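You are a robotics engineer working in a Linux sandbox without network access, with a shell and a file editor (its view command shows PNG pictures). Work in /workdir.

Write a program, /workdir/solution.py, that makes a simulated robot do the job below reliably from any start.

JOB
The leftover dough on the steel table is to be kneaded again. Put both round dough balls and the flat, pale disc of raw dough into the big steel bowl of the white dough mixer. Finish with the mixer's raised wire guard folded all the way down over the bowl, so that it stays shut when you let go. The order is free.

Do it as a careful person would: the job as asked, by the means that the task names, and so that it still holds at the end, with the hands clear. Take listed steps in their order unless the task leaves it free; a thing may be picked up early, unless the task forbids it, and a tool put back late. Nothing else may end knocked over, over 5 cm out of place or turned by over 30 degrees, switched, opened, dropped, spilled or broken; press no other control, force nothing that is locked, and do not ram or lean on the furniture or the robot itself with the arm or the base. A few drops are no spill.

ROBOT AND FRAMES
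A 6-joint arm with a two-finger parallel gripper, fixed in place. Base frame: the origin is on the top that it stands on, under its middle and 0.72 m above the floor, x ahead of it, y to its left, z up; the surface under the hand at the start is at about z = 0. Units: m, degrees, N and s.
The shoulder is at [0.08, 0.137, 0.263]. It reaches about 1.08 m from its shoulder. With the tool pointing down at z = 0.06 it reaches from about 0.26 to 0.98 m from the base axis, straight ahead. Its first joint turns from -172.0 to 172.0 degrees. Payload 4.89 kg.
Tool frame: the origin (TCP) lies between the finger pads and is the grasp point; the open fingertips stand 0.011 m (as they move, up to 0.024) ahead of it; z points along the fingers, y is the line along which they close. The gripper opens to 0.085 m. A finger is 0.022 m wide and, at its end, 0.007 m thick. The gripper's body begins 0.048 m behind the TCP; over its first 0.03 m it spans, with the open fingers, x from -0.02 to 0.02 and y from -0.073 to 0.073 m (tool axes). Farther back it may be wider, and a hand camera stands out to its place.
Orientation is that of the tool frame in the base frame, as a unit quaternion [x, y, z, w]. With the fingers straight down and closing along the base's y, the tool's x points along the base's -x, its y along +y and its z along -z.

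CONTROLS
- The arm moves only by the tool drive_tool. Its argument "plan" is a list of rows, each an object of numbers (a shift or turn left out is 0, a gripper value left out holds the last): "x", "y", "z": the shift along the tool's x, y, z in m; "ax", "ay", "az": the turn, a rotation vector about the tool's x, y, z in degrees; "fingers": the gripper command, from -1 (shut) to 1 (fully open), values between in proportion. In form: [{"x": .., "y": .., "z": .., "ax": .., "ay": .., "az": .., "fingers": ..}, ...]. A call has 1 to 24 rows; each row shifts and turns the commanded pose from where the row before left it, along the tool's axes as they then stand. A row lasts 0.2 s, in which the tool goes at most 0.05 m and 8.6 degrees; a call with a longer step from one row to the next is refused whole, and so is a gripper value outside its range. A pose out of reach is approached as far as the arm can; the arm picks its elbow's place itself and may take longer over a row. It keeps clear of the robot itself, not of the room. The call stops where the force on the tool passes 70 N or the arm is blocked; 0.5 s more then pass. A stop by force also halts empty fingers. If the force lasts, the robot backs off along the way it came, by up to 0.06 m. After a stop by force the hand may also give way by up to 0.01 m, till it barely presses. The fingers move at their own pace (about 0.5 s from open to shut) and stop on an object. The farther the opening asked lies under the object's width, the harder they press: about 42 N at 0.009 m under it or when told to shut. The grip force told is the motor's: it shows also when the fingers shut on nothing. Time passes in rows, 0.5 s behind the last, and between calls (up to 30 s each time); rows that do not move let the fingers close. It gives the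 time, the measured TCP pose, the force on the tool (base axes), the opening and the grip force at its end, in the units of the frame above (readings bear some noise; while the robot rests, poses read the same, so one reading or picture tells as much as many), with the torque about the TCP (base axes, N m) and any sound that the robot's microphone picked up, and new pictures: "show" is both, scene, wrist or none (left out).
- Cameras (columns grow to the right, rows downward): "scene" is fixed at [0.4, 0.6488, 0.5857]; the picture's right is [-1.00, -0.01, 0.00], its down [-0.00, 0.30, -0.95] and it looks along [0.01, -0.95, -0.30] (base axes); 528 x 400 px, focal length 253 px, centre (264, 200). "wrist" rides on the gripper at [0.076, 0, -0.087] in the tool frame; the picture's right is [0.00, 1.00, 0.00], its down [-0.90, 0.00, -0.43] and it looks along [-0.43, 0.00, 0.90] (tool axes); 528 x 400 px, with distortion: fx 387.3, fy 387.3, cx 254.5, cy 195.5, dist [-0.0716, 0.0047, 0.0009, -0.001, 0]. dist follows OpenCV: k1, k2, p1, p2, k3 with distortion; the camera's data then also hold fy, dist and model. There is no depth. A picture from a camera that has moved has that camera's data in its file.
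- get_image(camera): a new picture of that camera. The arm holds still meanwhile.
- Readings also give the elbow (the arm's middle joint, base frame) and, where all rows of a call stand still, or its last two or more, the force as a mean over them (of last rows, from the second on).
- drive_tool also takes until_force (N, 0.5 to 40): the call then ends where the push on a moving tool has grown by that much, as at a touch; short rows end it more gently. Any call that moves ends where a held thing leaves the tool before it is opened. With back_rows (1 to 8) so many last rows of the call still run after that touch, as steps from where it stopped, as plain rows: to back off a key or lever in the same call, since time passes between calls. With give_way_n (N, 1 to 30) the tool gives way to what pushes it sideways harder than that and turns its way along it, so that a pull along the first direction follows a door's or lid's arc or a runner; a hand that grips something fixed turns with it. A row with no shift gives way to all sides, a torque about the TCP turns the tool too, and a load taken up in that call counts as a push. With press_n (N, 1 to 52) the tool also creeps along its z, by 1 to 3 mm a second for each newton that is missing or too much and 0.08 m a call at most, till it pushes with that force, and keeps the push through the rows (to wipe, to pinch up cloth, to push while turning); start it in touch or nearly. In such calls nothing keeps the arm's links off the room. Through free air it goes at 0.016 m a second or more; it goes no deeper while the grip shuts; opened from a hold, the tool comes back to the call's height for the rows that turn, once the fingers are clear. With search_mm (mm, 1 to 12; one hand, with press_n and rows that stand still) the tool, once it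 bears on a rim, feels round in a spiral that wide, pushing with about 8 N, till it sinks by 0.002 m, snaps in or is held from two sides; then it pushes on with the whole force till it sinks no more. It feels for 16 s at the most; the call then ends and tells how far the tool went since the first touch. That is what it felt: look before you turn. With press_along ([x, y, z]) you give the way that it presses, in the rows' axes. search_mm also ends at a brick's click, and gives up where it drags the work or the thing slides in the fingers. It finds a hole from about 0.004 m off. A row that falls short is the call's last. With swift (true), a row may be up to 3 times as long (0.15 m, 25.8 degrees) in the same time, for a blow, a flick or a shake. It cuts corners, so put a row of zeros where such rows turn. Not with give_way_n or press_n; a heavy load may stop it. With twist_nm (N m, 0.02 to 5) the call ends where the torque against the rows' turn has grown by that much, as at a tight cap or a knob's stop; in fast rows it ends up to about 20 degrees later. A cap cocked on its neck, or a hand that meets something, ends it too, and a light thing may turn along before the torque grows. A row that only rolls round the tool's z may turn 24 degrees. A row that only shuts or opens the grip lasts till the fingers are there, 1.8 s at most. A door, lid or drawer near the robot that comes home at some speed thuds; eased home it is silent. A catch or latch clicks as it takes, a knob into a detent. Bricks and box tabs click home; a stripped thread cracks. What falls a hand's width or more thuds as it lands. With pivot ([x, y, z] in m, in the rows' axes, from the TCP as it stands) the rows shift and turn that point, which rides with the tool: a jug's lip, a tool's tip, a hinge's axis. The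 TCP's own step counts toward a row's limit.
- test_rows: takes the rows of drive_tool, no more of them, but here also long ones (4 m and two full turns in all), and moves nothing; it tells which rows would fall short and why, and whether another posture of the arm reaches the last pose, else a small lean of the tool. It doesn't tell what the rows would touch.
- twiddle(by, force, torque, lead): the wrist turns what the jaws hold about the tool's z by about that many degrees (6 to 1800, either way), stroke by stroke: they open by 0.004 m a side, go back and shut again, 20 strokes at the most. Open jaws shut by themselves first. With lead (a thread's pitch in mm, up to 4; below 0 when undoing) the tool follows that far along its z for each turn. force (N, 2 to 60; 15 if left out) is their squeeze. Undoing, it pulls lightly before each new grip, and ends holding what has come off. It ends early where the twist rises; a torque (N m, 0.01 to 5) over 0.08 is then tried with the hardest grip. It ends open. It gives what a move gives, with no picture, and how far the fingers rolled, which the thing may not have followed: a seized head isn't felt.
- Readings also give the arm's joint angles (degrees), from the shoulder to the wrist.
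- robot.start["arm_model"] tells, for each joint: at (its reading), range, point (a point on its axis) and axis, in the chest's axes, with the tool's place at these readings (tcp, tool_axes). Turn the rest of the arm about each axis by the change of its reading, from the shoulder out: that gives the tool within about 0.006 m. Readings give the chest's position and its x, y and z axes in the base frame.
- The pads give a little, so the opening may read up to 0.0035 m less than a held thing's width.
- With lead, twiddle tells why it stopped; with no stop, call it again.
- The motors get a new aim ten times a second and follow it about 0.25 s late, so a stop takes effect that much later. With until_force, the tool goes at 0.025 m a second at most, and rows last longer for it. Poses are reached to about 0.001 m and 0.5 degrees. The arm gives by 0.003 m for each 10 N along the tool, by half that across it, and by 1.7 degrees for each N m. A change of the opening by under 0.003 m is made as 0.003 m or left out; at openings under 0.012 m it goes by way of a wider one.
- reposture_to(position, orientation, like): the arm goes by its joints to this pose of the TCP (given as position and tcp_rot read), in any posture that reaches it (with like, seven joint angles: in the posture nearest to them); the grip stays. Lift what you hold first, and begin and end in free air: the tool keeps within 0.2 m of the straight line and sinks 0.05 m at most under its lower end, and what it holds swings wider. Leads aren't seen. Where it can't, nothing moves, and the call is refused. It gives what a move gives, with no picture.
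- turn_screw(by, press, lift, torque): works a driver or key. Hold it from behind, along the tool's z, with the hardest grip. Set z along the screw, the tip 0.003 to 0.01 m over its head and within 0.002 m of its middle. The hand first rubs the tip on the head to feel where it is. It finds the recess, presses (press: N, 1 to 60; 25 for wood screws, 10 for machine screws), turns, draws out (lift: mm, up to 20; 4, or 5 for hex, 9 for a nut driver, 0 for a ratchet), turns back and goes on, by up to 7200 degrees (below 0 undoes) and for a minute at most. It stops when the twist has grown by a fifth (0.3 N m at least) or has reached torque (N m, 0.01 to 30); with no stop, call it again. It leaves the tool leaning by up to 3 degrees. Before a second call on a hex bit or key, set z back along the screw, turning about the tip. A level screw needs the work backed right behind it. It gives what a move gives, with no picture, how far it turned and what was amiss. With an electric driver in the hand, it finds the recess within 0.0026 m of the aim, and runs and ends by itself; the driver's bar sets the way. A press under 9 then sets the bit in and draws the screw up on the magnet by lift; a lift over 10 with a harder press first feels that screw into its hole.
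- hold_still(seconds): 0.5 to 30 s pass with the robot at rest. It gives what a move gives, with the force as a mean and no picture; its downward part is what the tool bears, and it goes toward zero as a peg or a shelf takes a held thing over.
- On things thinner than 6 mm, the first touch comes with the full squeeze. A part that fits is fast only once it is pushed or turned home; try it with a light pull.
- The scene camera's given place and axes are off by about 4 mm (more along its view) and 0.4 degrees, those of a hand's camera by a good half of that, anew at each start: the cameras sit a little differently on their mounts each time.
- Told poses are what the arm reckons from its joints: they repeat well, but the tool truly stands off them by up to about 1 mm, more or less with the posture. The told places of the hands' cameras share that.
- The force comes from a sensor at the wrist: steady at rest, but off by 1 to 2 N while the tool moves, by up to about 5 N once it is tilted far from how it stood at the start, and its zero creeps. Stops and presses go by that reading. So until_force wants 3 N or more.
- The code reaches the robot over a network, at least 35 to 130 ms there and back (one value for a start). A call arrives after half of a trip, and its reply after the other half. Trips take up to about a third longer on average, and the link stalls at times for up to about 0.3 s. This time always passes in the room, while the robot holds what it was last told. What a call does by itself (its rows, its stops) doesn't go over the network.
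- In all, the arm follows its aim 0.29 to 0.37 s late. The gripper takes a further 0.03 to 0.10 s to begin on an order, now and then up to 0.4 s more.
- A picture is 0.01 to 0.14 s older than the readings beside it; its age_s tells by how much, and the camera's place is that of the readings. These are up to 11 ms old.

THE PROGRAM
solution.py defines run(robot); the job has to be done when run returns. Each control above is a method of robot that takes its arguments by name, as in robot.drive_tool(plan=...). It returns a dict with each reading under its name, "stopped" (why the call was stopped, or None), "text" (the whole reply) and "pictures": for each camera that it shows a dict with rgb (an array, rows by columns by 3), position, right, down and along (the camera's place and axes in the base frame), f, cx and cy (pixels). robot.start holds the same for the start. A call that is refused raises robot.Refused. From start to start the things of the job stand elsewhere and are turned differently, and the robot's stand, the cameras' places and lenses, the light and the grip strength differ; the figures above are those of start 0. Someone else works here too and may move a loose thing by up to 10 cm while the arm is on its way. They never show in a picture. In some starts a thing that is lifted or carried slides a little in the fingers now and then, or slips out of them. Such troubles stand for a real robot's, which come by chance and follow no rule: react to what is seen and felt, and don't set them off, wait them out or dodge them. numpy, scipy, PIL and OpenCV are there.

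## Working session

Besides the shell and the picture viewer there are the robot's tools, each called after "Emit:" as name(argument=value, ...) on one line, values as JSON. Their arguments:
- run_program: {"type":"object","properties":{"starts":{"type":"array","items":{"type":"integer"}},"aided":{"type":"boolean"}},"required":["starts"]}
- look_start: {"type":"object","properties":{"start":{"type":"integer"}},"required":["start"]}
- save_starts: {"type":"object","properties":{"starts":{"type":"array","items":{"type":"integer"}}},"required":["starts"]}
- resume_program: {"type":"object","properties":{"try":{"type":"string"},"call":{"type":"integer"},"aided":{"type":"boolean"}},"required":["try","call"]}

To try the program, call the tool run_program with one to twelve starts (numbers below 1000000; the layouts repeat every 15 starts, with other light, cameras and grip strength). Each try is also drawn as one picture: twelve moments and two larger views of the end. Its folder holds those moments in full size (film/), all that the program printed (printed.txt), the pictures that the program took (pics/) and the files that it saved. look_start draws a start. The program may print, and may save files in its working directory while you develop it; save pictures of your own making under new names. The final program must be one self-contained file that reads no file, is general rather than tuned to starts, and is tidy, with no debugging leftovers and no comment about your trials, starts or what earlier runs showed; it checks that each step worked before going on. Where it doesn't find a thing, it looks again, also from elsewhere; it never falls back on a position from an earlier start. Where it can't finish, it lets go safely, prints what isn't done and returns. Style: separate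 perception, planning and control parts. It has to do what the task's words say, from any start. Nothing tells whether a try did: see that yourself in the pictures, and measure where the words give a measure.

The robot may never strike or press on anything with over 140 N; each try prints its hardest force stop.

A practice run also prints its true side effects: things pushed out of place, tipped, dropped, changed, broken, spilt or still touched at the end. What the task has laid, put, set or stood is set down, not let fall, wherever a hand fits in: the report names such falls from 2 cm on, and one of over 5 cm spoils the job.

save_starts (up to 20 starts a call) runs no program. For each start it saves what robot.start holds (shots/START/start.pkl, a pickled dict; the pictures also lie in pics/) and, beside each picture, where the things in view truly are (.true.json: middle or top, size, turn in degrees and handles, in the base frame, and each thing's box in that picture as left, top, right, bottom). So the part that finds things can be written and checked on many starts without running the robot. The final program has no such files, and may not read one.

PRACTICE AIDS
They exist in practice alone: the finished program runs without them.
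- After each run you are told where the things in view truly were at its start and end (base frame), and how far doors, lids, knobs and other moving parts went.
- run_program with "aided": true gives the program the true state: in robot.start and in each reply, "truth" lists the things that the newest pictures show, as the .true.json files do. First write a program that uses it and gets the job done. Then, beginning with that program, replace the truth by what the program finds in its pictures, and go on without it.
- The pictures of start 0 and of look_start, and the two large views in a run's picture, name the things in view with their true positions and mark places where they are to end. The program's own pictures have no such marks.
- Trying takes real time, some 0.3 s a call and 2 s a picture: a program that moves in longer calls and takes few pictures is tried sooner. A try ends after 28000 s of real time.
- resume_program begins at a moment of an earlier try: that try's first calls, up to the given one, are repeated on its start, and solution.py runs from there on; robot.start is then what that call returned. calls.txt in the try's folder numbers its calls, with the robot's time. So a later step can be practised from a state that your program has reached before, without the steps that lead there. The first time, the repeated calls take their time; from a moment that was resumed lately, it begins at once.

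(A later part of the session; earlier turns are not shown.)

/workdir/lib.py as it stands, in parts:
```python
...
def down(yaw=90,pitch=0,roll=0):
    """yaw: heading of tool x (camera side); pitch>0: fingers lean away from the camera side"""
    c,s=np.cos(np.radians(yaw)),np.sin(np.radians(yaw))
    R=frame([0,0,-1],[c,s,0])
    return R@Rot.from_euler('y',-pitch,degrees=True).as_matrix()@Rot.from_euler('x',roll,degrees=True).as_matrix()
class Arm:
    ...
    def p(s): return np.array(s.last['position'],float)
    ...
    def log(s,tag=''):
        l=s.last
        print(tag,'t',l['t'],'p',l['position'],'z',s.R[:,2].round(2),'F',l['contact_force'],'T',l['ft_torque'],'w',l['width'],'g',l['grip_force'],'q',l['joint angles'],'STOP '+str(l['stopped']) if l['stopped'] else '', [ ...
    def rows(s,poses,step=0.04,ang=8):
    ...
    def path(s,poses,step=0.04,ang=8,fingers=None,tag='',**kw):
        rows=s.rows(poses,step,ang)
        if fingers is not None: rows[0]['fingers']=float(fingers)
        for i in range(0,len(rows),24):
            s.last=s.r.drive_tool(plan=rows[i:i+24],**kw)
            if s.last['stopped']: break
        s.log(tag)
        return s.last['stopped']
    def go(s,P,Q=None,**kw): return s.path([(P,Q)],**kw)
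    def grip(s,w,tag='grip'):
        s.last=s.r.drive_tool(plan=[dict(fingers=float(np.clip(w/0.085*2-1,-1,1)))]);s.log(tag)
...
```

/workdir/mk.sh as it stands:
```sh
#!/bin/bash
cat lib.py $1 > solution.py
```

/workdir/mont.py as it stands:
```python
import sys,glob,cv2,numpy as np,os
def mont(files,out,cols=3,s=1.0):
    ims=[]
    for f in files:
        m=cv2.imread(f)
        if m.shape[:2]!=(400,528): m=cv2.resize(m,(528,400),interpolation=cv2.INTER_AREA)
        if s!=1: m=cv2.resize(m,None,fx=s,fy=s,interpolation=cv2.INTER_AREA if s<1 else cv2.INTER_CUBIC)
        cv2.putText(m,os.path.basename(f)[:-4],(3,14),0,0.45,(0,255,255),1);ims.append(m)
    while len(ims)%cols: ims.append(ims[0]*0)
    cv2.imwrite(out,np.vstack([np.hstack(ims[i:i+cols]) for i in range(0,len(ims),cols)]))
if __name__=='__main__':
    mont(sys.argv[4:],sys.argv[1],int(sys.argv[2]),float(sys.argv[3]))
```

Emit:
run_program(starts=[0], aided=true)

```text
start 0: the program ran to its end; ended at 26 s after 21 calls; force stops 0; side effects: none; picture: runs/003_start0/film.png
truly, at the start (base frame, m): masa ball middle [0.326, -0.402, 0.022]; masa ball middle [0.359, -0.242, 0.02]; raw arepa middle [0.17, -0.369, 0.007]; mixer guard middle [0.237, -0.752, 0.518], turned to 134.5 degrees (shut 0.0, open 134.0)
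truly, at the end (base frame, m): masa ball middle [0.326, -0.402, 0.022]; masa ball middle [0.359, -0.242, 0.02]; raw arepa middle [0.17, -0.369, 0.007]; mixer guard middle [0.237, -0.752, 0.518], turned to 134.5 degrees (shut 0.0, open 134.0); flour scoop middle [0.408, -0.065, 0.021], turned 7.0 degrees; head lock lever middle [0.496, -0.526, 0.227], turned to 0.0 degrees (shut 0.0, open 90.0); mixer bowl middle [0.24, -0.759, 0.083], turned to 0.0 degrees (shut 0.0, open 360.0)
truly, parts that move: mixer guard turns from 0 (shut) to 134 (open) degrees: 134.5 at the start, 134.5 to 134.5 on the way, 134.5 at the end; head lock lever turns from 0 (shut) to 90 (open) degrees: 0 at the start, 0 to 0 on the way, 0 at the end; mixer bowl turns from 0 (shut) to 360 (open) degrees: 0 at the start, 0 to 0 on the way, 0 at the end
: [-94.3, 26.1, 0.0, 150.2, 176.1, 90.1, -4.0]
elbow: [0.053, -0.1871, 0.645]
joints allow a turn about the tool's z of: [180.0, -170.0]
chest position: [-0.0001, 0.0001, 0.2629]
chest axes: [[1.0, 0.0, 0.0], [0.0, 1.0, 0.0], [0.0, 0.0, 1.0]]
stopped in row 8: the force on the tool changed by as much as was asked; the commanded pose now lies on the row's line, as far along as the tool got
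 t 11.1 p [0.1697, -0.3193, 0.0141] z [-0. -0. -1.] F [0.1, 0.0, -0.3] T [0.0, 0.01, 0.01] w 0.0853 g 0.0 q [-94.3, 25.5, 0.0, 150.7, 176.4, 90.0, -4.5]  []
    masa ball [0.326, -0.402, 0.022] 0.046
    masa ball [0.359, -0.242, 0.02] 0.043
    raw arepa [0.17, -0.369, 0.007] 0.014
   guard 134.5
 t 13.0 p [0.171, -0.3359, 0.0138] z [-0.  0. -1.] F [0.0, 0.5, -0.4] T [0.0, 0.01, -0.01] w 0.0853 g 0.0 q [-93.9, 25.7, 0.0, 147.8, 173.3, 90.1, -4.1]  []
    masa ball [0.326, -0.402, 0.022] 0.046
    masa ball [0.359, -0.242, 0.02] 0.043
    raw arepa [0.17, -0.37, 0.007] 0.014
   guard 134.5
grip t 14.3 p [0.1709, -0.3358, 0.0139] z [-0.  0. -1.] F [0.0, 0.7, -0.2] T [-0.01, 0.02, -0.01] w 0.0784 g 0.2 q [-93.9, 25.7, 0.0, 147.8, 173.4, 90.1, -4.1]  []
    masa ball [0.326, -0.402, 0.022] 0.046
    masa ball [0.359, -0.242, 0.02] 0.043
    raw arepa [0.17, -0.37, 0.007] 0.014
   guard 134.5
 t 16.1 p [0.1708, -0.3363, 0.0237] z [-0.  0. -1.] F [-0.3, 0.7, -1.2] T [-0.05, -0.03, -0.01] w 0.078 g 0.1 q [-93.9, 23.2, 0.0, 147.8, 170.8, 90.1, -4.1]  []
    masa ball [0.326, -0.402, 0.022] 0.046
    masa ball [0.359, -0.242, 0.02] 0.043
    raw arepa [0.17, -0.37, 0.008] 0.018
   guard 134.5
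 t 18.8 p [0.1707, -0.3361, 0.0635] z [-0.  0. -1.] F [-0.2, 0.5, -0.2] T [-0.05, -0.03, -0.01] w 0.078 g 0.1 q [-93.9, 13.6, 0.0, 147.2, 160.6, 90.1, -4.1]  []
    masa ball [0.326, -0.402, 0.022] 0.046
    masa ball [0.359, -0.242, 0.02] 0.043
    raw arepa [0.17, -0.369, 0.007] 0.014
   guard 134.5
 t 21.6 p [0.171, -0.3357, 0.1435] z [-0.  0. -1.] F [-0.3, 0.3, -0.8] T [-0.03, -0.05, 0.01] w 0.078 g 0.0 q [-93.9, -3.0, 0.0, 143.3, 140.1, 90.1, -4.1]  []
    masa ball [0.326, -0.402, 0.022] 0.046
    masa ball [0.359, -0.242, 0.02] 0.043
    raw arepa [0.17, -0.369, 0.007] 0.014
   guard 134.5
 t 25.4 p [0.171, -0.3358, 0.1435] z [-0.  0. -1.] F [-0.6, 0.4, -0.7] T [-0.03, -0.09, 0.0] w 0.078 g 0.1 q [-93.9, -3.0, 0.0, 143.2, 140.0, 90.1, -4.1]  []
    masa ball [0.326, -0.402, 0.022] 0.046
    masa ball [0.359, -0.242, 0.02] 0.043
    raw arepa [0.17, -0.369, 0.007] 0.014
   guard 134.5
```

```bash
cd /workdir; head -40 runs/003_start0/printed.txt | cut -c1-400; python3 mont.py v/a.png 3 0.8 $(ls runs/003_start0/pics/*wrist.png | sed -n 3,8p)
```

```text
 t 3.2 p [0.2395, -0.3001, 0.4995] z [ 0.01  0.   -1.  ] F [-0.1, 0.0, -0.2] T [0.01, -0.04, 0.0] w 0.0853 g 0.1 q [-81.9, -22.2, 0.0, 99.6, 77.5, 89.7, 8.0]  []
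would fall short: row 2 (row 2: the arm would meet the robot's body; short by 0.066 m and 16.0 degrees; no clear posture reaches the last pose from here; it does with the tool turned by [7.0, 26.0, -12.0] degrees about the base axes)
 t 6.5 p [0.1679, -0.3196, 0.0613] z [-0. -0. -1.] F [-0.7, 0.2, 0.1] T [0.0, -0.1, 0.0] w 0.0853 g 0.1 q [-94.7, 12.7, 0.0, 150.1, 163.0, 90.1, -4.8]  []
    masa ball [0.326, -0.402, 0.022] 0.046
    masa ball [0.359, -0.242, 0.02] 0.043
    raw arepa [0.17, -0.369, 0.007] 0.014
   guard 134.5
 t 7.9 p [0.17, -0.3202, 0.02] z [-0.    0.01 -1.  ] F [0.0, 0.1, 0.4] T [0.0, 0.03, 0.0] w 0.0853 g 0.1 q [-94.2, 23.6, 0.0, 150.2, 173.5, 90.2, -3.9]  []
 t 10.0 p [0.17, -0.3207, 0.0109] z [ 0.  0. -1.] F [-1.0, 0.6, 1.7] T [-0.04, -0.1, 0.01] w 0.0853 g 0.6 q [-94.3, 26.1, 0.0, 150.2, 176.1, 90.1, -4.0] STOP stopped in row 8: the force on the tool changed by as much as was asked; the commanded pose now lies on the row's line, as far along as the tool got []
t: 10.0
position: [0.17, -0.3207, 0.0109]
tcp_rot: [0.709, 0.705, 0.001, -0.001]
contact_force: [-1.0, 0.6, 1.7]
ft_torque: [-0.04, -0.1, 0.01]
width: 0.0853
grip_force: 0.6
joint angles: [-94.3, 26.1, 0.0, 150.2, 176.1, 90.1, -4.0]
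elbow: [0.053, -0.1871, 0.645]
joints allow a turn about the tool's z of: [180.0, -170.0]
chest position: [-0.0001, 0.0001, 0.2629]
chest axes: [[1.0, 0.0, 0.0], [0.0, 1.0, 0.0], [0.0, 0.0, 1.0]]
stopped in row 8: the force on the tool changed by as much as was asked; the commanded pose now lies on the row's line, as far along as the tool got
 t 11.1 p [0.1697, -0.3193, 0.0141] z [-0. -0. -1.] F [0.1, 0.0, -0.3] T [0.0, 0.01, 0.01] w 0.0853 g 0.0 q [-94.3, 25.5, 0.0, 150.7, 176.4, 90.0, -4.5]  []
    masa ball [0.326, -0.402, 0.022] 0.046
    masa ball [0.359, -0.242, 0.02] 0.043
    raw arepa [0.17, -0.369, 0.007] 0.014
   guard 134.5
 t 13.0 p [0.171, -0.3359, 0.0138] z [-0.  0. -1.] F [0.0, 0.5, -0.4] T [0.0, 0.01, -0.01] w 0.0853 g 0.0 q [-93.9, 25.7, 0.0, 147.8, 173.3, 90.1, -4.1]  []
    masa ball [0.326, -0.402, 0.022] 0.046
    masa ball [0.359, -0.242, 0.02] 0.043
    raw arepa [0.17, -0.37, 0.007] 0.014
   guard 134.5
grip t 14.3 p [0.1709, -0.3358, 0.0139] z [-0.  0. -1.] F [0.0, 0.7, -0.2] T [-0.01, 0.02, -0.01] w 0.0784 g 0.2 q [-93.9, 25.7, 0.0, 147.8, 173.4, 90.1, -4.1]  []
    masa ball [0.326, -0.402, 0.022] 0.046
    masa ball [0.359, -0.242, 0.02] 0.043
    raw arepa [0.17, -0.37, 0.007] 0.014
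   guard 134.5
 t 16.1 p [0.1708, -0.3363, 0.0237] z [-0.  0. -1.] F [-0.3, 0.7, -1.2] T [-0.05, -0.03, -0.01] w 0.078 g 0.1 q [-93.9, 23.2, 0.0, 147.8, 170.8, 90.1, -4.1]  []
    masa ball [0.326, -0.402, 0.022] 0.046
    masa ball [0.359, -0.242, 0.02] 0.043
```

View /workdir/v/a.png

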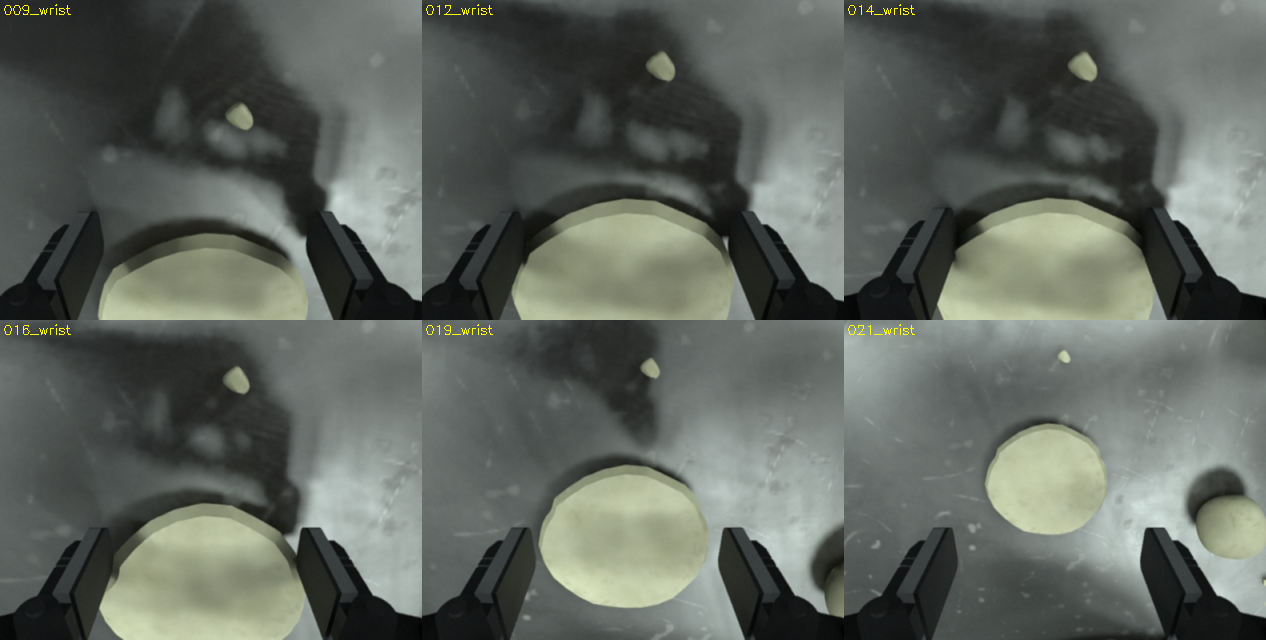

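```bash
cd /workdir; cat > e3.py <<'E'
def tr(a):
    r=a.r.get_image(camera='wrist')
    for t in r.get('truth',[]):
        if 'arepa' in t['name']: print('   ',t['centre'],t.get('top_z'),t.get('corners'))
def run(robot):
    a=Arm(robot)
    a.go([0.24,-0.30,0.50],down(90,0))
    a.go([0.17,-0.32,0.06],down(90,0))
    a.go([0.17,-0.32,0.015],down(90,0),step=0.01)
    for y in (-0.336,-0.342,-0.348):
        a.go([0.17,y,0.015],down(90,0),step=0.002); tr(a)
    for w in (0.08,0.075,0.07,0.065):
        a.grip(w); tr(a)
        if a.last['grip_force']>10: break
    a.go(a.p+[0,0,0.01],step=0.003); tr(a)
    a.go(a.p+[0,0,0.04],step=0.005); tr(a)
    a.go(a.p+[0,0,0.08],step=0.01); tr(a)
    a.last=robot.hold_still(seconds=3);a.log();tr(a)
E
./mk.sh e3.py
```

```text
(no output)
```

Emit:
run_program(starts=[0], aided=true)

```text
start 0: the program ran to its end; ended at 31 s after 25 calls; force stops 0; side effects: none; picture: runs/004_start0/film.png
truly, at the start (base frame, m): masa ball middle [0.326, -0.402, 0.022]; masa ball middle [0.359, -0.242, 0.02]; raw arepa middle [0.17, -0.369, 0.007]; mixer guard middle [0.237, -0.752, 0.518], turned to 134.5 degrees (shut 0.0, open 134.0)
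truly, at the end (base frame, m): masa ball middle [0.326, -0.402, 0.022]; masa ball middle [0.359, -0.242, 0.02]; raw arepa middle [0.169, -0.373, 0.007]; mixer guard middle [0.237, -0.752, 0.518], turned to 134.5 degrees (shut 0.0, open 134.0); head lock lever middle [0.496, -0.526, 0.227], turned to 0.0 degrees (shut 0.0, open 90.0); flour scoop middle [0.408, -0.065, 0.021], turned 7.0 degrees; mixer bowl middle [0.24, -0.759, 0.083], turned to 0.0 degrees (shut 0.0, open 360.0)
truly, parts that move: mixer guard turns from 0 (shut) to 134 (open) degrees: 134.5 at the start, 134.5 to 134.5 on the way, 134.5 at the end; head lock lever turns from 0 (shut) to 90 (open) degrees: 0 at the start, 0 to 0 on the way, 0 at the end; mixer bowl turns from 0 (shut) to 360 (open) degrees: 0 at the start, 0 to 0 on the way, 0 at the end
-94.3, 25.9, 0.0, 146.3, 172.2, 89.7, -3.9]  []
    [0.17, -0.373, 0.007] 0.015 [[0.218, -0.371, 0.007], [0.166, -0.322, 0.006], [0.12, -0.378, 0.007], [0.179, -0.421, 0.005]]
grip t 15.5 p [0.17, -0.3478, 0.0148] z [ 0.01 -0.   -1.  ] F [-0.2, 1.2, -0.6] T [-0.05, -0.04, 0.0] w 0.0804 g 0.2 q [-94.3, 25.9, 0.0, 146.3, 172.2, 89.7, -3.9]  []
    [0.17, -0.373, 0.007] 0.015 [[0.218, -0.371, 0.007], [0.166, -0.322, 0.006], [0.12, -0.383, 0.007], [0.179, -0.421, 0.005]]
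grip t 16.8 p [0.17, -0.3477, 0.015] z [ 0.01 -0.   -1.  ] F [0.3, 1.4, -0.2] T [-0.08, 0.01, -0.01] w 0.0756 g 0.9 q [-94.3, 25.8, 0.0, 146.3, 172.2, 89.7, -3.9]  []
    [0.17, -0.373, 0.007] 0.015 [[0.217, -0.37, 0.007], [0.166, -0.322, 0.006], [0.121, -0.383, 0.007], [0.185, -0.42, 0.005]]
grip t 18.2 p [0.1698, -0.3477, 0.0163] z [ 0. -0. -1.] F [-0.1, 1.2, 4.5] T [-0.01, 0.08, -0.02] w 0.07 g 1.8 q [-94.1, 25.6, 0.0, 146.3, 171.9, 89.9, -3.8]  []
    [0.17, -0.373, 0.007] 0.016 [[0.216, -0.369, 0.007], [0.158, -0.324, 0.006], [0.122, -0.39, 0.006], [0.192, -0.419, 0.005]]
grip t 19.5 p [0.1698, -0.3476, 0.0174] z [ 0.  0. -1.] F [-0.2, 2.0, 7.2] T [0.01, 0.04, -0.02] w 0.0656 g 1.8 q [-94.1, 25.3, 0.0, 146.3, 171.6, 90.0, -3.7]  []
    [0.17, -0.373, 0.007] 0.017 [[0.215, -0.368, 0.007], [0.158, -0.323, 0.006], [0.122, -0.389, 0.006], [0.193, -0.419, 0.005]]
 t 21.2 p [0.1698, -0.3479, 0.0246] z [ 0. -0. -1.] F [-0.1, 0.1, -0.2] T [0.08, -0.03, -0.02] w 0.0652 g 0.0 q [-94.1, 23.6, 0.0, 146.3, 169.9, 89.9, -3.7]  []
    [0.17, -0.373, 0.008] 0.02 [[0.215, -0.369, 0.012], [0.158, -0.324, 0.006], [0.122, -0.39, 0.008], [0.193, -0.419, 0.005]]
 t 24.0 p [0.1697, -0.3483, 0.0645] z [ 0. -0. -1.] F [-0.1, 0.6, -0.5] T [-0.05, -0.02, -0.03] w 0.0648 g 0.1 q [-94.1, 14.3, 0.0, 145.6, 160.0, 89.9, -3.8]  []
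    [0.169, -0.373, 0.007] 0.017 [[0.217, -0.368, 0.007], [0.158, -0.324, 0.006], [0.122, -0.39, 0.006], [0.185, -0.421, 0.006]]
 t 26.8 p [0.1692, -0.3482, 0.1447] z [ 0. -0. -1.] F [0.2, 0.2, -0.7] T [-0.01, 0.02, 0.0] w 0.0648 g 0.1 q [-94.2, -1.6, 0.0, 141.8, 140.2, 89.9, -3.9]  []
    [0.169, -0.373, 0.007] 0.017 [[0.217, -0.368, 0.007], [0.158, -0.324, 0.006], [0.122, -0.39, 0.006], [0.185, -0.421, 0.006]]
 t 30.5 p [0.1691, -0.3483, 0.1448] z [ 0. -0. -1.] F [0.3, 0.0, -0.7] T [0.01, 0.03, 0.0] w 0.0648 g 0.1 q [-94.2, -1.6, 0.0, 141.8, 140.2, 89.9, -3.9]  []
    [0.169, -0.373, 0.007] 0.017 [[0.217, -0.368, 0.007], [0.158, -0.324, 0.006], [0.122, -0.39, 0.006], [0.185, -0.421, 0.006]]
```

```bash
cd /workdir; head -9 runs/004_start0/printed.txt | cut -c1-200; python3 mont.py v/a.png 4 0.7 $(ls runs/004_start0/pics/*wrist.png | sed -n 2,13p)
```

```text
 t 3.2 p [0.2395, -0.3001, 0.4995] z [ 0.01  0.   -1.  ] F [-0.1, 0.0, -0.2] T [0.01, -0.04, 0.0] w 0.0853 g 0.1 q [-81.9, -22.2, 0.0, 99.6, 77.5, 89.7, 8.0]  []
 t 6.4 p [0.1685, -0.3196, 0.0611] z [-0. -0. -1.] F [-0.4, 0.6, 0.8] T [-0.08, -0.07, 0.0] w 0.0853 g 0.1 q [-94.5, 12.8, 0.0, 150.1, 163.0, 90.1, -4.7]  []
 t 8.2 p [0.1693, -0.3204, 0.0154] z [-0.  0. -1.] F [0.0, 0.2, 0.1] T [0.02, -0.01, 0.0] w 0.0853 g 0.0 q [-94.3, 25.1, 0.0, 150.4, 175.5, 90.2, -4.0]  []
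 t 10.6 p [0.1704, -0.3358, 0.0149] z [-0. -0. -1.] F [-0.4, 0.6, -0.8] T [-0.06, -0.04, 0.0] w 0.0853 g 0.1 q [-94.0, 25.5, 0.0, 148.0, 173.6, 90.2, -4.2]  []
    [0.17, -0.37, 0.007] 0.014 [[0.216, -0.353, 0.006], [0.159, -0.322, 0.006], [0.122, -0.386, 0.006], [0.192, -0.416, 0.006]]
 t 12.4 p [0.1702, -0.3414, 0.0151] z [-0. -0. -1.] F [-0.1, 1.2, -0.1] T [-0.05, 0.02, -0.02] w 0.0853 g 0.2 q [-93.9, 25.7, 0.0, 147.1, 172.9, 90.2, -4.1]  []
    [0.17, -0.37, 0.007] 0.014 [[0.218, -0.367, 0.007], [0.166, -0.32, 0.006], [0.119, -0.375, 0.007], [0.179, -0.419, 0.006]]
 t 14.1 p [0.17, -0.3479, 0.0148] z [ 0.01 -0.   -1.  ] F [0.0, 1.8, -0.6] T [-0.1, 0.0, -0.01] w 0.0853 g 0.4 q [-94.3, 25.9, 0.0, 146.3, 172.2, 89.7, -3.9]  []
    [0.17, -0.373, 0.007] 0.015 [[0.218, -0.371, 0.007], [0.166, -0.322, 0.006], [0.12, -0.378, 0.007], [0.179, -0.421, 0.005]]
```

View /workdir/v/a.png

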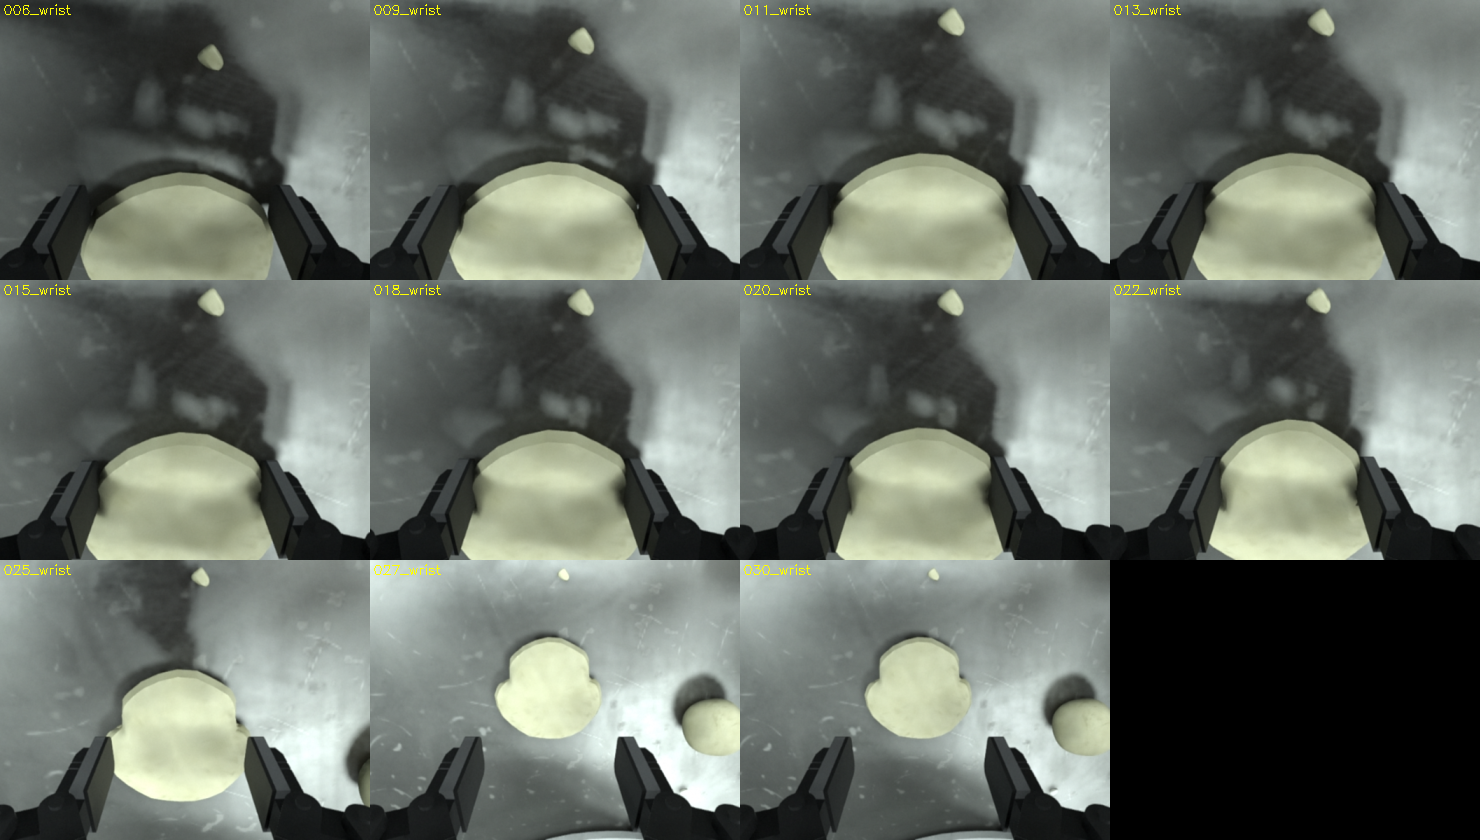

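```bash
cd /workdir; cat >> lib.py <<'E'
def ext(w): return 0.0112+np.sqrt(0.057**2-(w/2-0.006)**2)-np.sqrt(0.057**2-0.0366**2)
def cmd(w): return float(np.clip(w/0.085*2-1,-1,1))
def tr(a,key='arepa',cam='wrist'):
    r=a.r.get_image(camera=cam)
    for t in r.get('truth',[]):
        if key in t['name']: print('      ',t['centre'],t.get('top_z'))
def squeeze(a,w0,w1,dw=0.005,floor=0.001,tag='sq'):
    n=int(np.ceil(abs(w0-w1)/dw));ws=np.linspace(w0,w1,n+1);z=a.p[2];rows=[]
    for w in ws[1:]:
        zz=floor+ext(w);rows.append(dict(z=float(z-zz),fingers=cmd(w)));z=zz
    a.last=a.r.drive_tool(plan=rows);a.log(tag)
_log=Arm.log
def log(s,tag=''):
    l=s.last
    print(tag,'t',l['t'],'p',l['position'],'F',l['contact_force'],'w',l['width'],'g',l['grip_force'],'STOP '+str(l['stopped'])[:70] if l['stopped'] else '', ' '.join(x for x in l['text'].split('\n') if 'sound' in x or 'heard' in x))
Arm.log=log
E
cat > e4.py <<'E'
def run(robot):
    a=Arm(robot)
    a.go([0.24,-0.30,0.50],down(90,0))
    a.go([0.17,-0.369,0.06],down(90,0))
    a.go([0.17,-0.369,0.03],down(90,0),step=0.01); tr(a)
    a.go([0.17,-0.369,0.018],down(90,0),step=0.003); tr(a)
    a.go([0.17,-0.369,0.0125],down(90,0),step=0.002); tr(a)
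    squeeze(a,0.085,0.07);tr(a)
    squeeze(a,0.07,0.055);tr(a)
    a.go(a.p+[0,0,0.01],step=0.003); tr(a)
    a.go(a.p+[0,0,0.03],step=0.005); tr(a)
    a.last=robot.hold_still(seconds=5);a.log();tr(a)
    a.go(a.p-[0,0,0.037],step=0.005)
    a.grip(0.07)
    a.go(a.p+[0,0,0.08],step=0.01); tr(a)
    a.grip(0.085)
    a.go([0.326,-0.402,0.1],down(90,0))
    a.go([0.326,-0.402,0.028],down(90,0),step=0.01); tr(a,'ball')
    for w in (0.05,0.045,0.04,0.035):
        a.grip(w); tr(a,'ball')
        if a.last['grip_force']>4: break
    a.go(a.p+[0,0,0.04],step=0.01); tr(a,'ball')
    a.last=robot.hold_still(seconds=5);a.log();tr(a,'ball')
    a.go(a.p-[0,0,0.039],step=0.01); a.grip(0.085)
    a.go(a.p+[0,0,0.08],step=0.01); tr(a,'ball')
E
./mk.sh e4.py
```

```text
(no output)
```

Emit:
run_program(starts=[0], aided=true)

```text
start 0: the program ran to its end; ended at 56 s after 42 calls; force stops 0; side effects: none; picture: runs/005_start0/film.png
truly, at the start (base frame, m): masa ball middle [0.326, -0.402, 0.022]; masa ball middle [0.359, -0.242, 0.02]; raw arepa middle [0.17, -0.369, 0.007]; mixer guard middle [0.237, -0.752, 0.518], turned to 134.5 degrees (shut 0.0, open 134.0)
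truly, at the end (base frame, m): masa ball middle [0.327, -0.401, 0.022]; masa ball middle [0.359, -0.242, 0.02]; raw arepa middle [0.17, -0.37, 0.007]; mixer guard middle [0.237, -0.752, 0.518], turned to 134.5 degrees (shut 0.0, open 134.0); head lock lever middle [0.496, -0.526, 0.227], turned to 0.0 degrees (shut 0.0, open 90.0); flour scoop middle [0.408, -0.065, 0.021], turned 7.0 degrees; mixer bowl middle [0.24, -0.759, 0.083], turned to 0.0 degrees (shut 0.0, open 360.0); silicone spatula middle [0.548, -0.08, 0.007], turned -90.0 degrees; feed tray middle [0.631, -0.447, 0.383], turned -90.0 degrees
truly, parts that move: mixer guard turns from 0 (shut) to 134 (open) degrees: 134.5 at the start, 134.5 to 134.5 on the way, 134.5 at the end; head lock lever turns from 0 (shut) to 90 (open) degrees: 0 at the start, 0 to 0 on the way, 0 at the end; mixer bowl turns from 0 (shut) to 360 (open) degrees: 0 at the start, 0 to 0 on the way, 0 at the end
0.0193] F [0.0, 0.1, 2.5] w 0.0853 g 1.2  
       [0.17, -0.369, 0.007] 0.014
 t 11.5 p [0.1704, -0.3702, 0.0145] F [0.5, 1.0, 9.3] w 0.0856 g 1.3  
       [0.17, -0.37, 0.007] 0.014
sq t 13.2 p [0.1703, -0.3705, 0.0186] F [-0.3, 0.9, 11.4] w 0.0721 g 6.3  
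       [0.17, -0.37, 0.007] 0.015
sq t 15.2 p [0.1704, -0.3709, 0.0219] F [0.0, 0.7, 12.7] w 0.0564 g 6.3  
       [0.17, -0.37, 0.007] 0.016
 t 16.9 p [0.1701, -0.3697, 0.027] F [-0.4, 0.0, -1.0] w 0.0552 g 0.8  
       [0.17, -0.37, 0.008] 0.018
 t 18.4 p [0.1702, -0.3693, 0.0462] F [-0.2, 0.4, -0.4] w 0.0548 g 0.0 STOP stopped in row 4: the held thing left the tool; the commanded pose is  
       [0.17, -0.37, 0.007] 0.016
 t 24.2 p [0.1702, -0.3693, 0.0464] F [-0.2, -0.1, -0.6] w 0.0548 g 0.0  
       [0.17, -0.37, 0.007] 0.016
 t 26.7 p [0.1702, -0.3709, 0.0194] F [-0.2, 2.1, 27.8] w 0.0584 g 10.7  
grip t 29.3 p [0.1699, -0.3713, 0.0232] F [-0.7, 0.3, 0.1] w 0.07 g 0.0  
 t 31.7 p [0.1702, -0.3701, 0.0895] F [0.0, 0.3, -1.1] w 0.07 g 0.1  
       [0.17, -0.37, 0.007] 0.016
grip t 33.1 p [0.1702, -0.3701, 0.0895] F [0.0, 0.4, -0.7] w 0.0848 g 0.1  
 t 34.7 p [0.3263, -0.4019, 0.1002] F [-0.7, 0.1, -0.1] w 0.0848 g 0.1  
 t 37.1 p [0.3264, -0.4023, 0.0283] F [-0.2, 0.5, 0.4] w 0.0848 g 0.0  
       [0.326, -0.402, 0.022] 0.046
       [0.359, -0.242, 0.02] 0.043
grip t 38.4 p [0.3263, -0.4022, 0.0284] F [-0.4, 0.3, 0.7] w 0.05 g 0.6  
       [0.327, -0.402, 0.022] 0.045
       [0.359, -0.242, 0.02] 0.043
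grip t 39.8 p [0.3263, -0.4022, 0.0285] F [-0.2, 0.1, 0.4] w 0.0456 g 1.3  
       [0.327, -0.402, 0.022] 0.046
       [0.359, -0.242, 0.02] 0.043
grip t 41.1 p [0.3263, -0.4022, 0.0287] F [-0.1, 0.3, 0.8] w 0.04 g 3.0  
       [0.326, -0.402, 0.022] 0.047
       [0.359, -0.242, 0.02] 0.043
grip t 42.5 p [0.3263, -0.4022, 0.0285] F [0.0, 0.0, 1.7] w 0.036 g 2.8  
       [0.326, -0.402, 0.022] 0.047
       [0.359, -0.242, 0.02] 0.043
 t 44.4 p [0.3265, -0.4018, 0.0683] F [-0.5, 0.0, -1.3] w 0.0352 g 1.3  
       [0.327, -0.401, 0.06] 0.086
       [0.359, -0.242, 0.02] 0.043
 t 50.2 p [0.3266, -0.4019, 0.0684] F [-0.1, -0.1, -1.1] w 0.0352 g 1.3  
       [0.326, -0.401, 0.06] 0.086
       [0.359, -0.242, 0.02] 0.043
 t 51.9 p [0.3267, -0.4024, 0.0295] F [-0.7, 0.3, 1.5] w 0.0356 g 2.2  
grip t 53.3 p [0.3266, -0.4022, 0.0291] F [0.0, 0.1, 0.3] w 0.0853 g 0.0  
 t 55.7 p [0.3264, -0.4018, 0.1092] F [-0.2, 0.5, -0.8] w 0.0853 g 0.1  
       [0.327, -0.401, 0.022] 0.046
       [0.359, -0.242, 0.02] 0.043
```

```bash
cd /workdir; d=$(ls -d runs/* | tail -1); cat $d/printed.txt | cut -c1-200; python3 mont.py v/a.png 4 0.7 $(ls $d/pics/*wrist.png | tail -n +2)
```

```text
 t 3.2 p [0.2394, -0.2996, 0.4996] F [0.1, -0.2, -0.3] w 0.0853 g 0.1  
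 t 6.4 p [0.169, -0.3701, 0.0612] F [-0.3, 0.1, 0.4] w 0.0853 g 0.1  
 t 8.0 p [0.17, -0.3687, 0.0297] F [-0.2, 0.0, 0.2] w 0.0853 g 0.1  
       [0.17, -0.369, 0.007] 0.014
 t 9.7 p [0.1699, -0.3685, 0.0193] F [0.0, 0.1, 2.5] w 0.0853 g 1.2  
       [0.17, -0.369, 0.007] 0.014
 t 11.5 p [0.1704, -0.3702, 0.0145] F [0.5, 1.0, 9.3] w 0.0856 g 1.3  
       [0.17, -0.37, 0.007] 0.014
sq t 13.2 p [0.1703, -0.3705, 0.0186] F [-0.3, 0.9, 11.4] w 0.0721 g 6.3  
       [0.17, -0.37, 0.007] 0.015
sq t 15.2 p [0.1704, -0.3709, 0.0219] F [0.0, 0.7, 12.7] w 0.0564 g 6.3  
       [0.17, -0.37, 0.007] 0.016
 t 16.9 p [0.1701, -0.3697, 0.027] F [-0.4, 0.0, -1.0] w 0.0552 g 0.8  
       [0.17, -0.37, 0.008] 0.018
 t 18.4 p [0.1702, -0.3693, 0.0462] F [-0.2, 0.4, -0.4] w 0.0548 g 0.0 STOP stopped in row 4: the held thing left the tool; the commanded pose is  
       [0.17, -0.37, 0.007] 0.016
 t 24.2 p [0.1702, -0.3693, 0.0464] F [-0.2, -0.1, -0.6] w 0.0548 g 0.0  
       [0.17, -0.37, 0.007] 0.016
 t 26.7 p [0.1702, -0.3709, 0.0194] F [-0.2, 2.1, 27.8] w 0.0584 g 10.7  
grip t 29.3 p [0.1699, -0.3713, 0.0232] F [-0.7, 0.3, 0.1] w 0.07 g 0.0  
 t 31.7 p [0.1702, -0.3701, 0.0895] F [0.0, 0.3, -1.1] w 0.07 g 0.1  
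       [0.17, -0.37, 0.007] 0.016
grip t 33.1 p [0.1702, -0.3701, 0.0895] F [0.0, 0.4, -0.7] w 0.0848 g 0.1  
 t 34.7 p [0.3263, -0.4019, 0.1002] F [-0.7, 0.1, -0.1] w 0.0848 g 0.1  
 t 37.1 p [0.3264, -0.4023, 0.0283] F [-0.2, 0.5, 0.4] w 0.0848 g 0.0  
       [0.326, -0.402, 0.022] 0.046
       [0.359, -0.242, 0.02] 0.043
grip t 38.4 p [0.3263, -0.4022, 0.0284] F [-0.4, 0.3, 0.7] w 0.05 g 0.6  
       [0.327, -0.402, 0.022] 0.045
       [0.359, -0.242, 0.02] 0.043
grip t 39.8 p [0.3263, -0.4022, 0.0285] F [-0.2, 0.1, 0.4] w 0.0456 g 1.3  
       [0.327, -0.402, 0.022] 0.046
       [0.359, -0.242, 0.02] 0.043
grip t 41.1 p [0.3263, -0.4022, 0.0287] F [-0.1, 0.3, 0.8] w 0.04 g 3.0  
       [0.326, -0.402, 0.022] 0.047
       [0.359, -0.242, 0.02] 0.043
grip t 42.5 p [0.3263, -0.4022, 0.0285] F [0.0, 0.0, 1.7] w 0.036 g 2.8  
       [0.326, -0.402, 0.022] 0.047
       [0.359, -0.242, 0.02] 0.043
 t 44.4 p [0.3265, -0.4018, 0.0683] F [-0.5, 0.0, -1.3] w 0.0352 g 1.3  
       [0.327, -0.401, 0.06] 0.086
       [0.359, -0.242, 0.02] 0.043
 t 50.2 p [0.3266, -0.4019, 0.0684] F [-0.1, -0.1, -1.1] w 0.0352 g 1.3  
       [0.326, -0.401, 0.06] 0.086
       [0.359, -0.242, 0.02] 0.043
 t 51.9 p [0.3267, -0.4024, 0.0295] F [-0.7, 0.3, 1.5] w 0.0356 g 2.2  
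grip t 53.3 p [0.3266, -0.4022, 0.0291] F [0.0, 0.1, 0.3] w 0.0853 g 0.0  
 t 55.7 p [0.3264, -0.4018, 0.1092] F [-0.2, 0.5, -0.8] w 0.0853 g 0.1  
       [0.327, -0.401, 0.022] 0.046
       [0.359, -0.242, 0.02] 0.043
```

View /workdir/v/a.png

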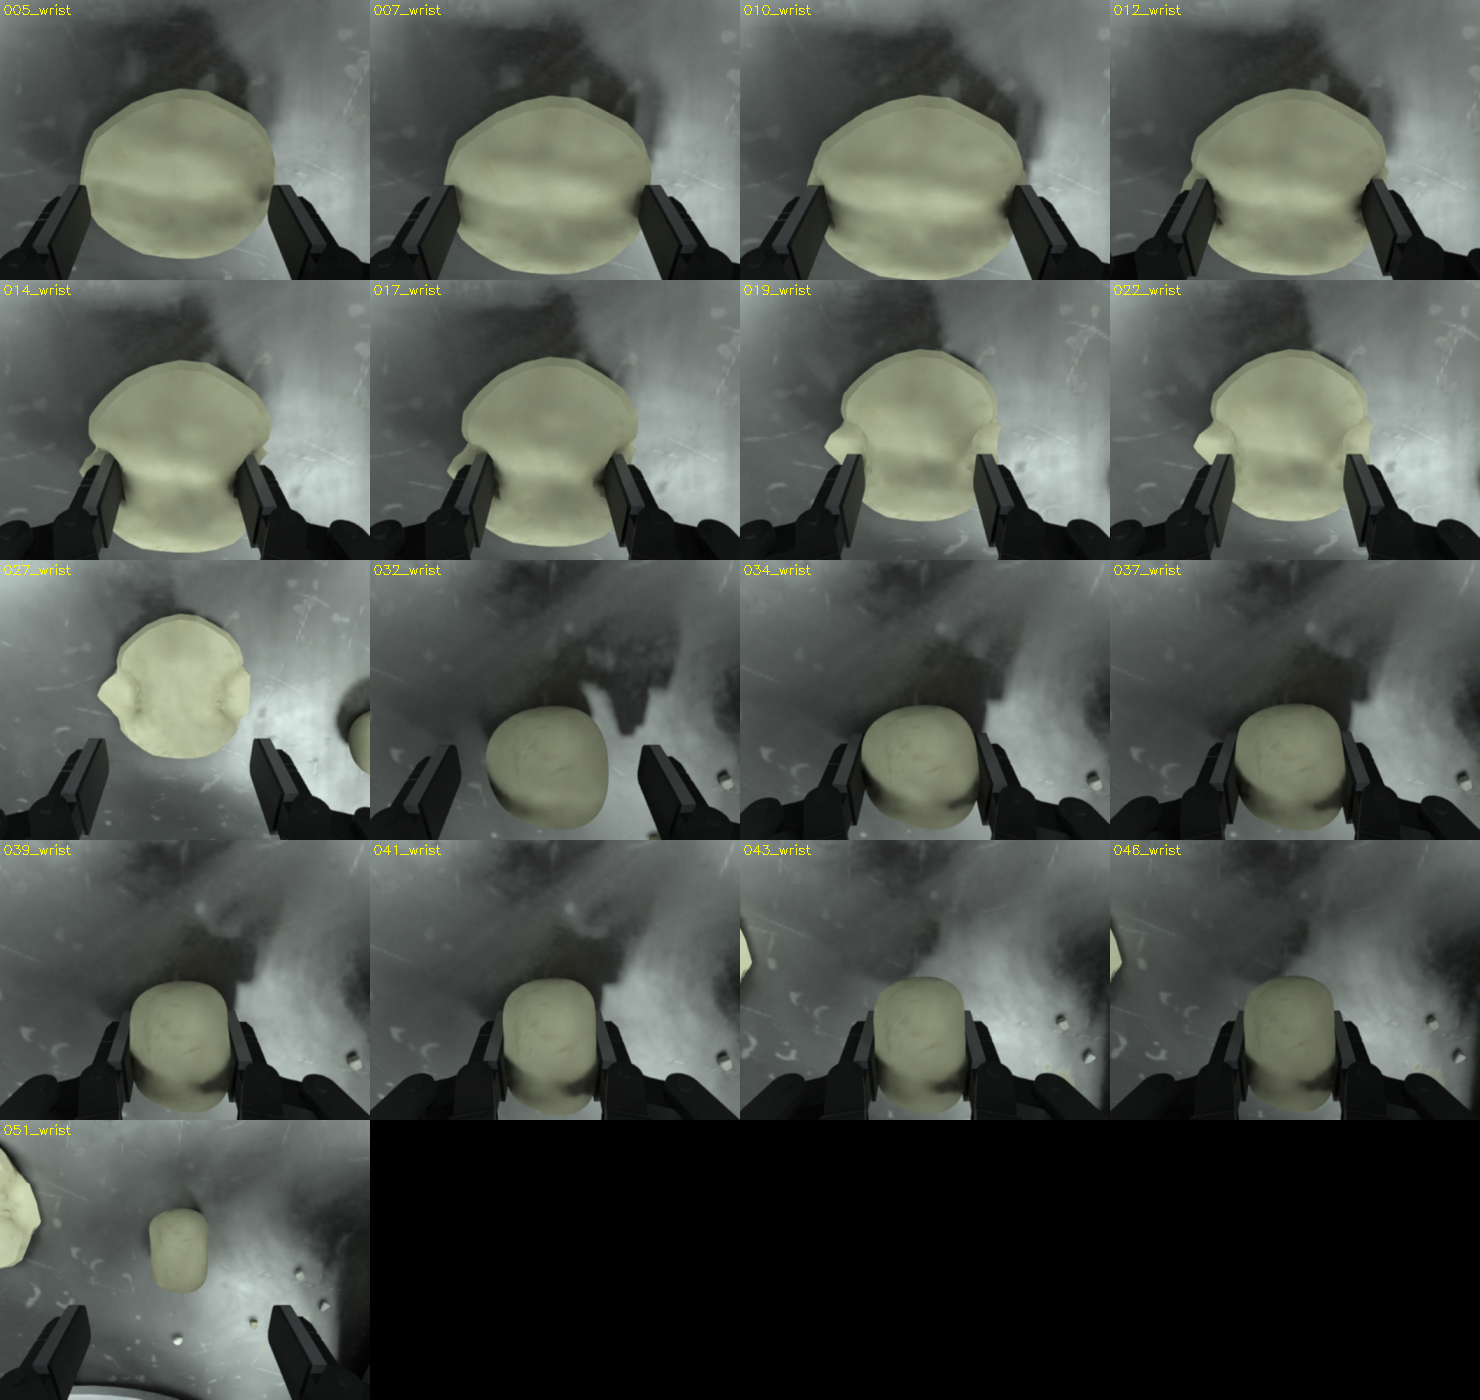

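```bash
cd /workdir; cat > e5.py <<'E'
def where(a,key='arepa'):
    r=a.r.get_image(camera='wrist')
    return [np.array(t['centre']) for t in r['truth'] if key in t['name']][0]
def lift(a):
    a.go(a.p+[0,0,0.04],step=0.005); tr(a)
    a.last=a.r.hold_still(seconds=2);a.log();tr(a)
def run(robot):
    a=Arm(robot);v={252.7:1,255.8:2,250.6:3,212.3:5}[round(robot.start['pictures']['scene']['f'],1)]
    print('variant',v)
    R=down(90,0)
    a.path([([0.24,-0.30,0.45],R),([0.17,-0.35,0.08],R)],step=0.05)
    c=where(a);x,y=c[:2]
    if v==1:
        a.go([x,y,0.03],R,step=0.02);a.go([x,y,0.0115],R,step=0.004)
        squeeze(a,0.085,0.045,floor=0);tr(a)
        squeeze(a,0.045,0.025,floor=0);tr(a);lift(a)
    if v==2:
        a.go([x,y+0.045,0.03],R,step=0.02);a.go([x,y+0.045,0.0125],R,step=0.01)
        a.go([x,y,0.0125],R,step=0.004);tr(a)
        a.go([x,y-0.02,0.0125],R,step=0.004);tr(a)
        squeeze(a,0.085,0.055);tr(a)
        squeeze(a,0.055,0.03);tr(a);lift(a)
    if v==3:
        a.go([x,y+0.045,0.03],R,step=0.02);a.go([x,y+0.045,0.0125],R,step=0.01)
        for off in (0.025,0.012,-0.002):
            a.go([x,y+off,0.0125],R,step=0.004)
            squeeze(a,0.085,0.07,dw=0.008);squeeze(a,0.07,0.085,dw=0.008);tr(a)
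        c=where(a);a.go([x,c[1],0.0125],R,step=0.004)
        squeeze(a,0.085,0.055);tr(a)
        squeeze(a,0.055,0.035);tr(a);lift(a)
    if v==5:
        # one finger anchors on top, the other notches the edge
        Q=R@Rot.from_euler('x',7,degrees=True).as_matrix()
        s=-np.sign(Q[2,1])
        def tcp(w,xa):
            tip=Q@np.array([0,s*(w/2+0.003),ext(w)])
            return np.array([xa+s*0.003,y,0.001])-tip
        xa=x+s*0.052
        a.go(tcp(0.085,xa)+[0,0,0.02],Q,step=0.02);a.go(tcp(0.085,xa),Q,step=0.005);tr(a)
        rows=[];p=a.p
        for w in np.linspace(0.085,0.06,6)[1:]:
            P=tcp(w,xa-s*(0.085-w));d=Q.T@(P-p);p=P;rows.append(dict(x=d[0],y=d[1],z=d[2],fingers=cmd(w)))
        a.last=robot.drive_tool(plan=rows);a.log('notch');tr(a)
        a.go(a.p+[s*0.003,0,0.025],step=0.01);a.grip(0.085)
        a.go([x-s*0.011,y,0.035],R,step=0.01);tr(a)
        a.go([x-s*0.011,y,0.0125],R,step=0.005);tr(a)
        squeeze(a,0.085,0.055);tr(a)
        squeeze(a,0.055,0.035);tr(a);lift(a)
E
./mk.sh e5.py
```

```text
(no output)
```

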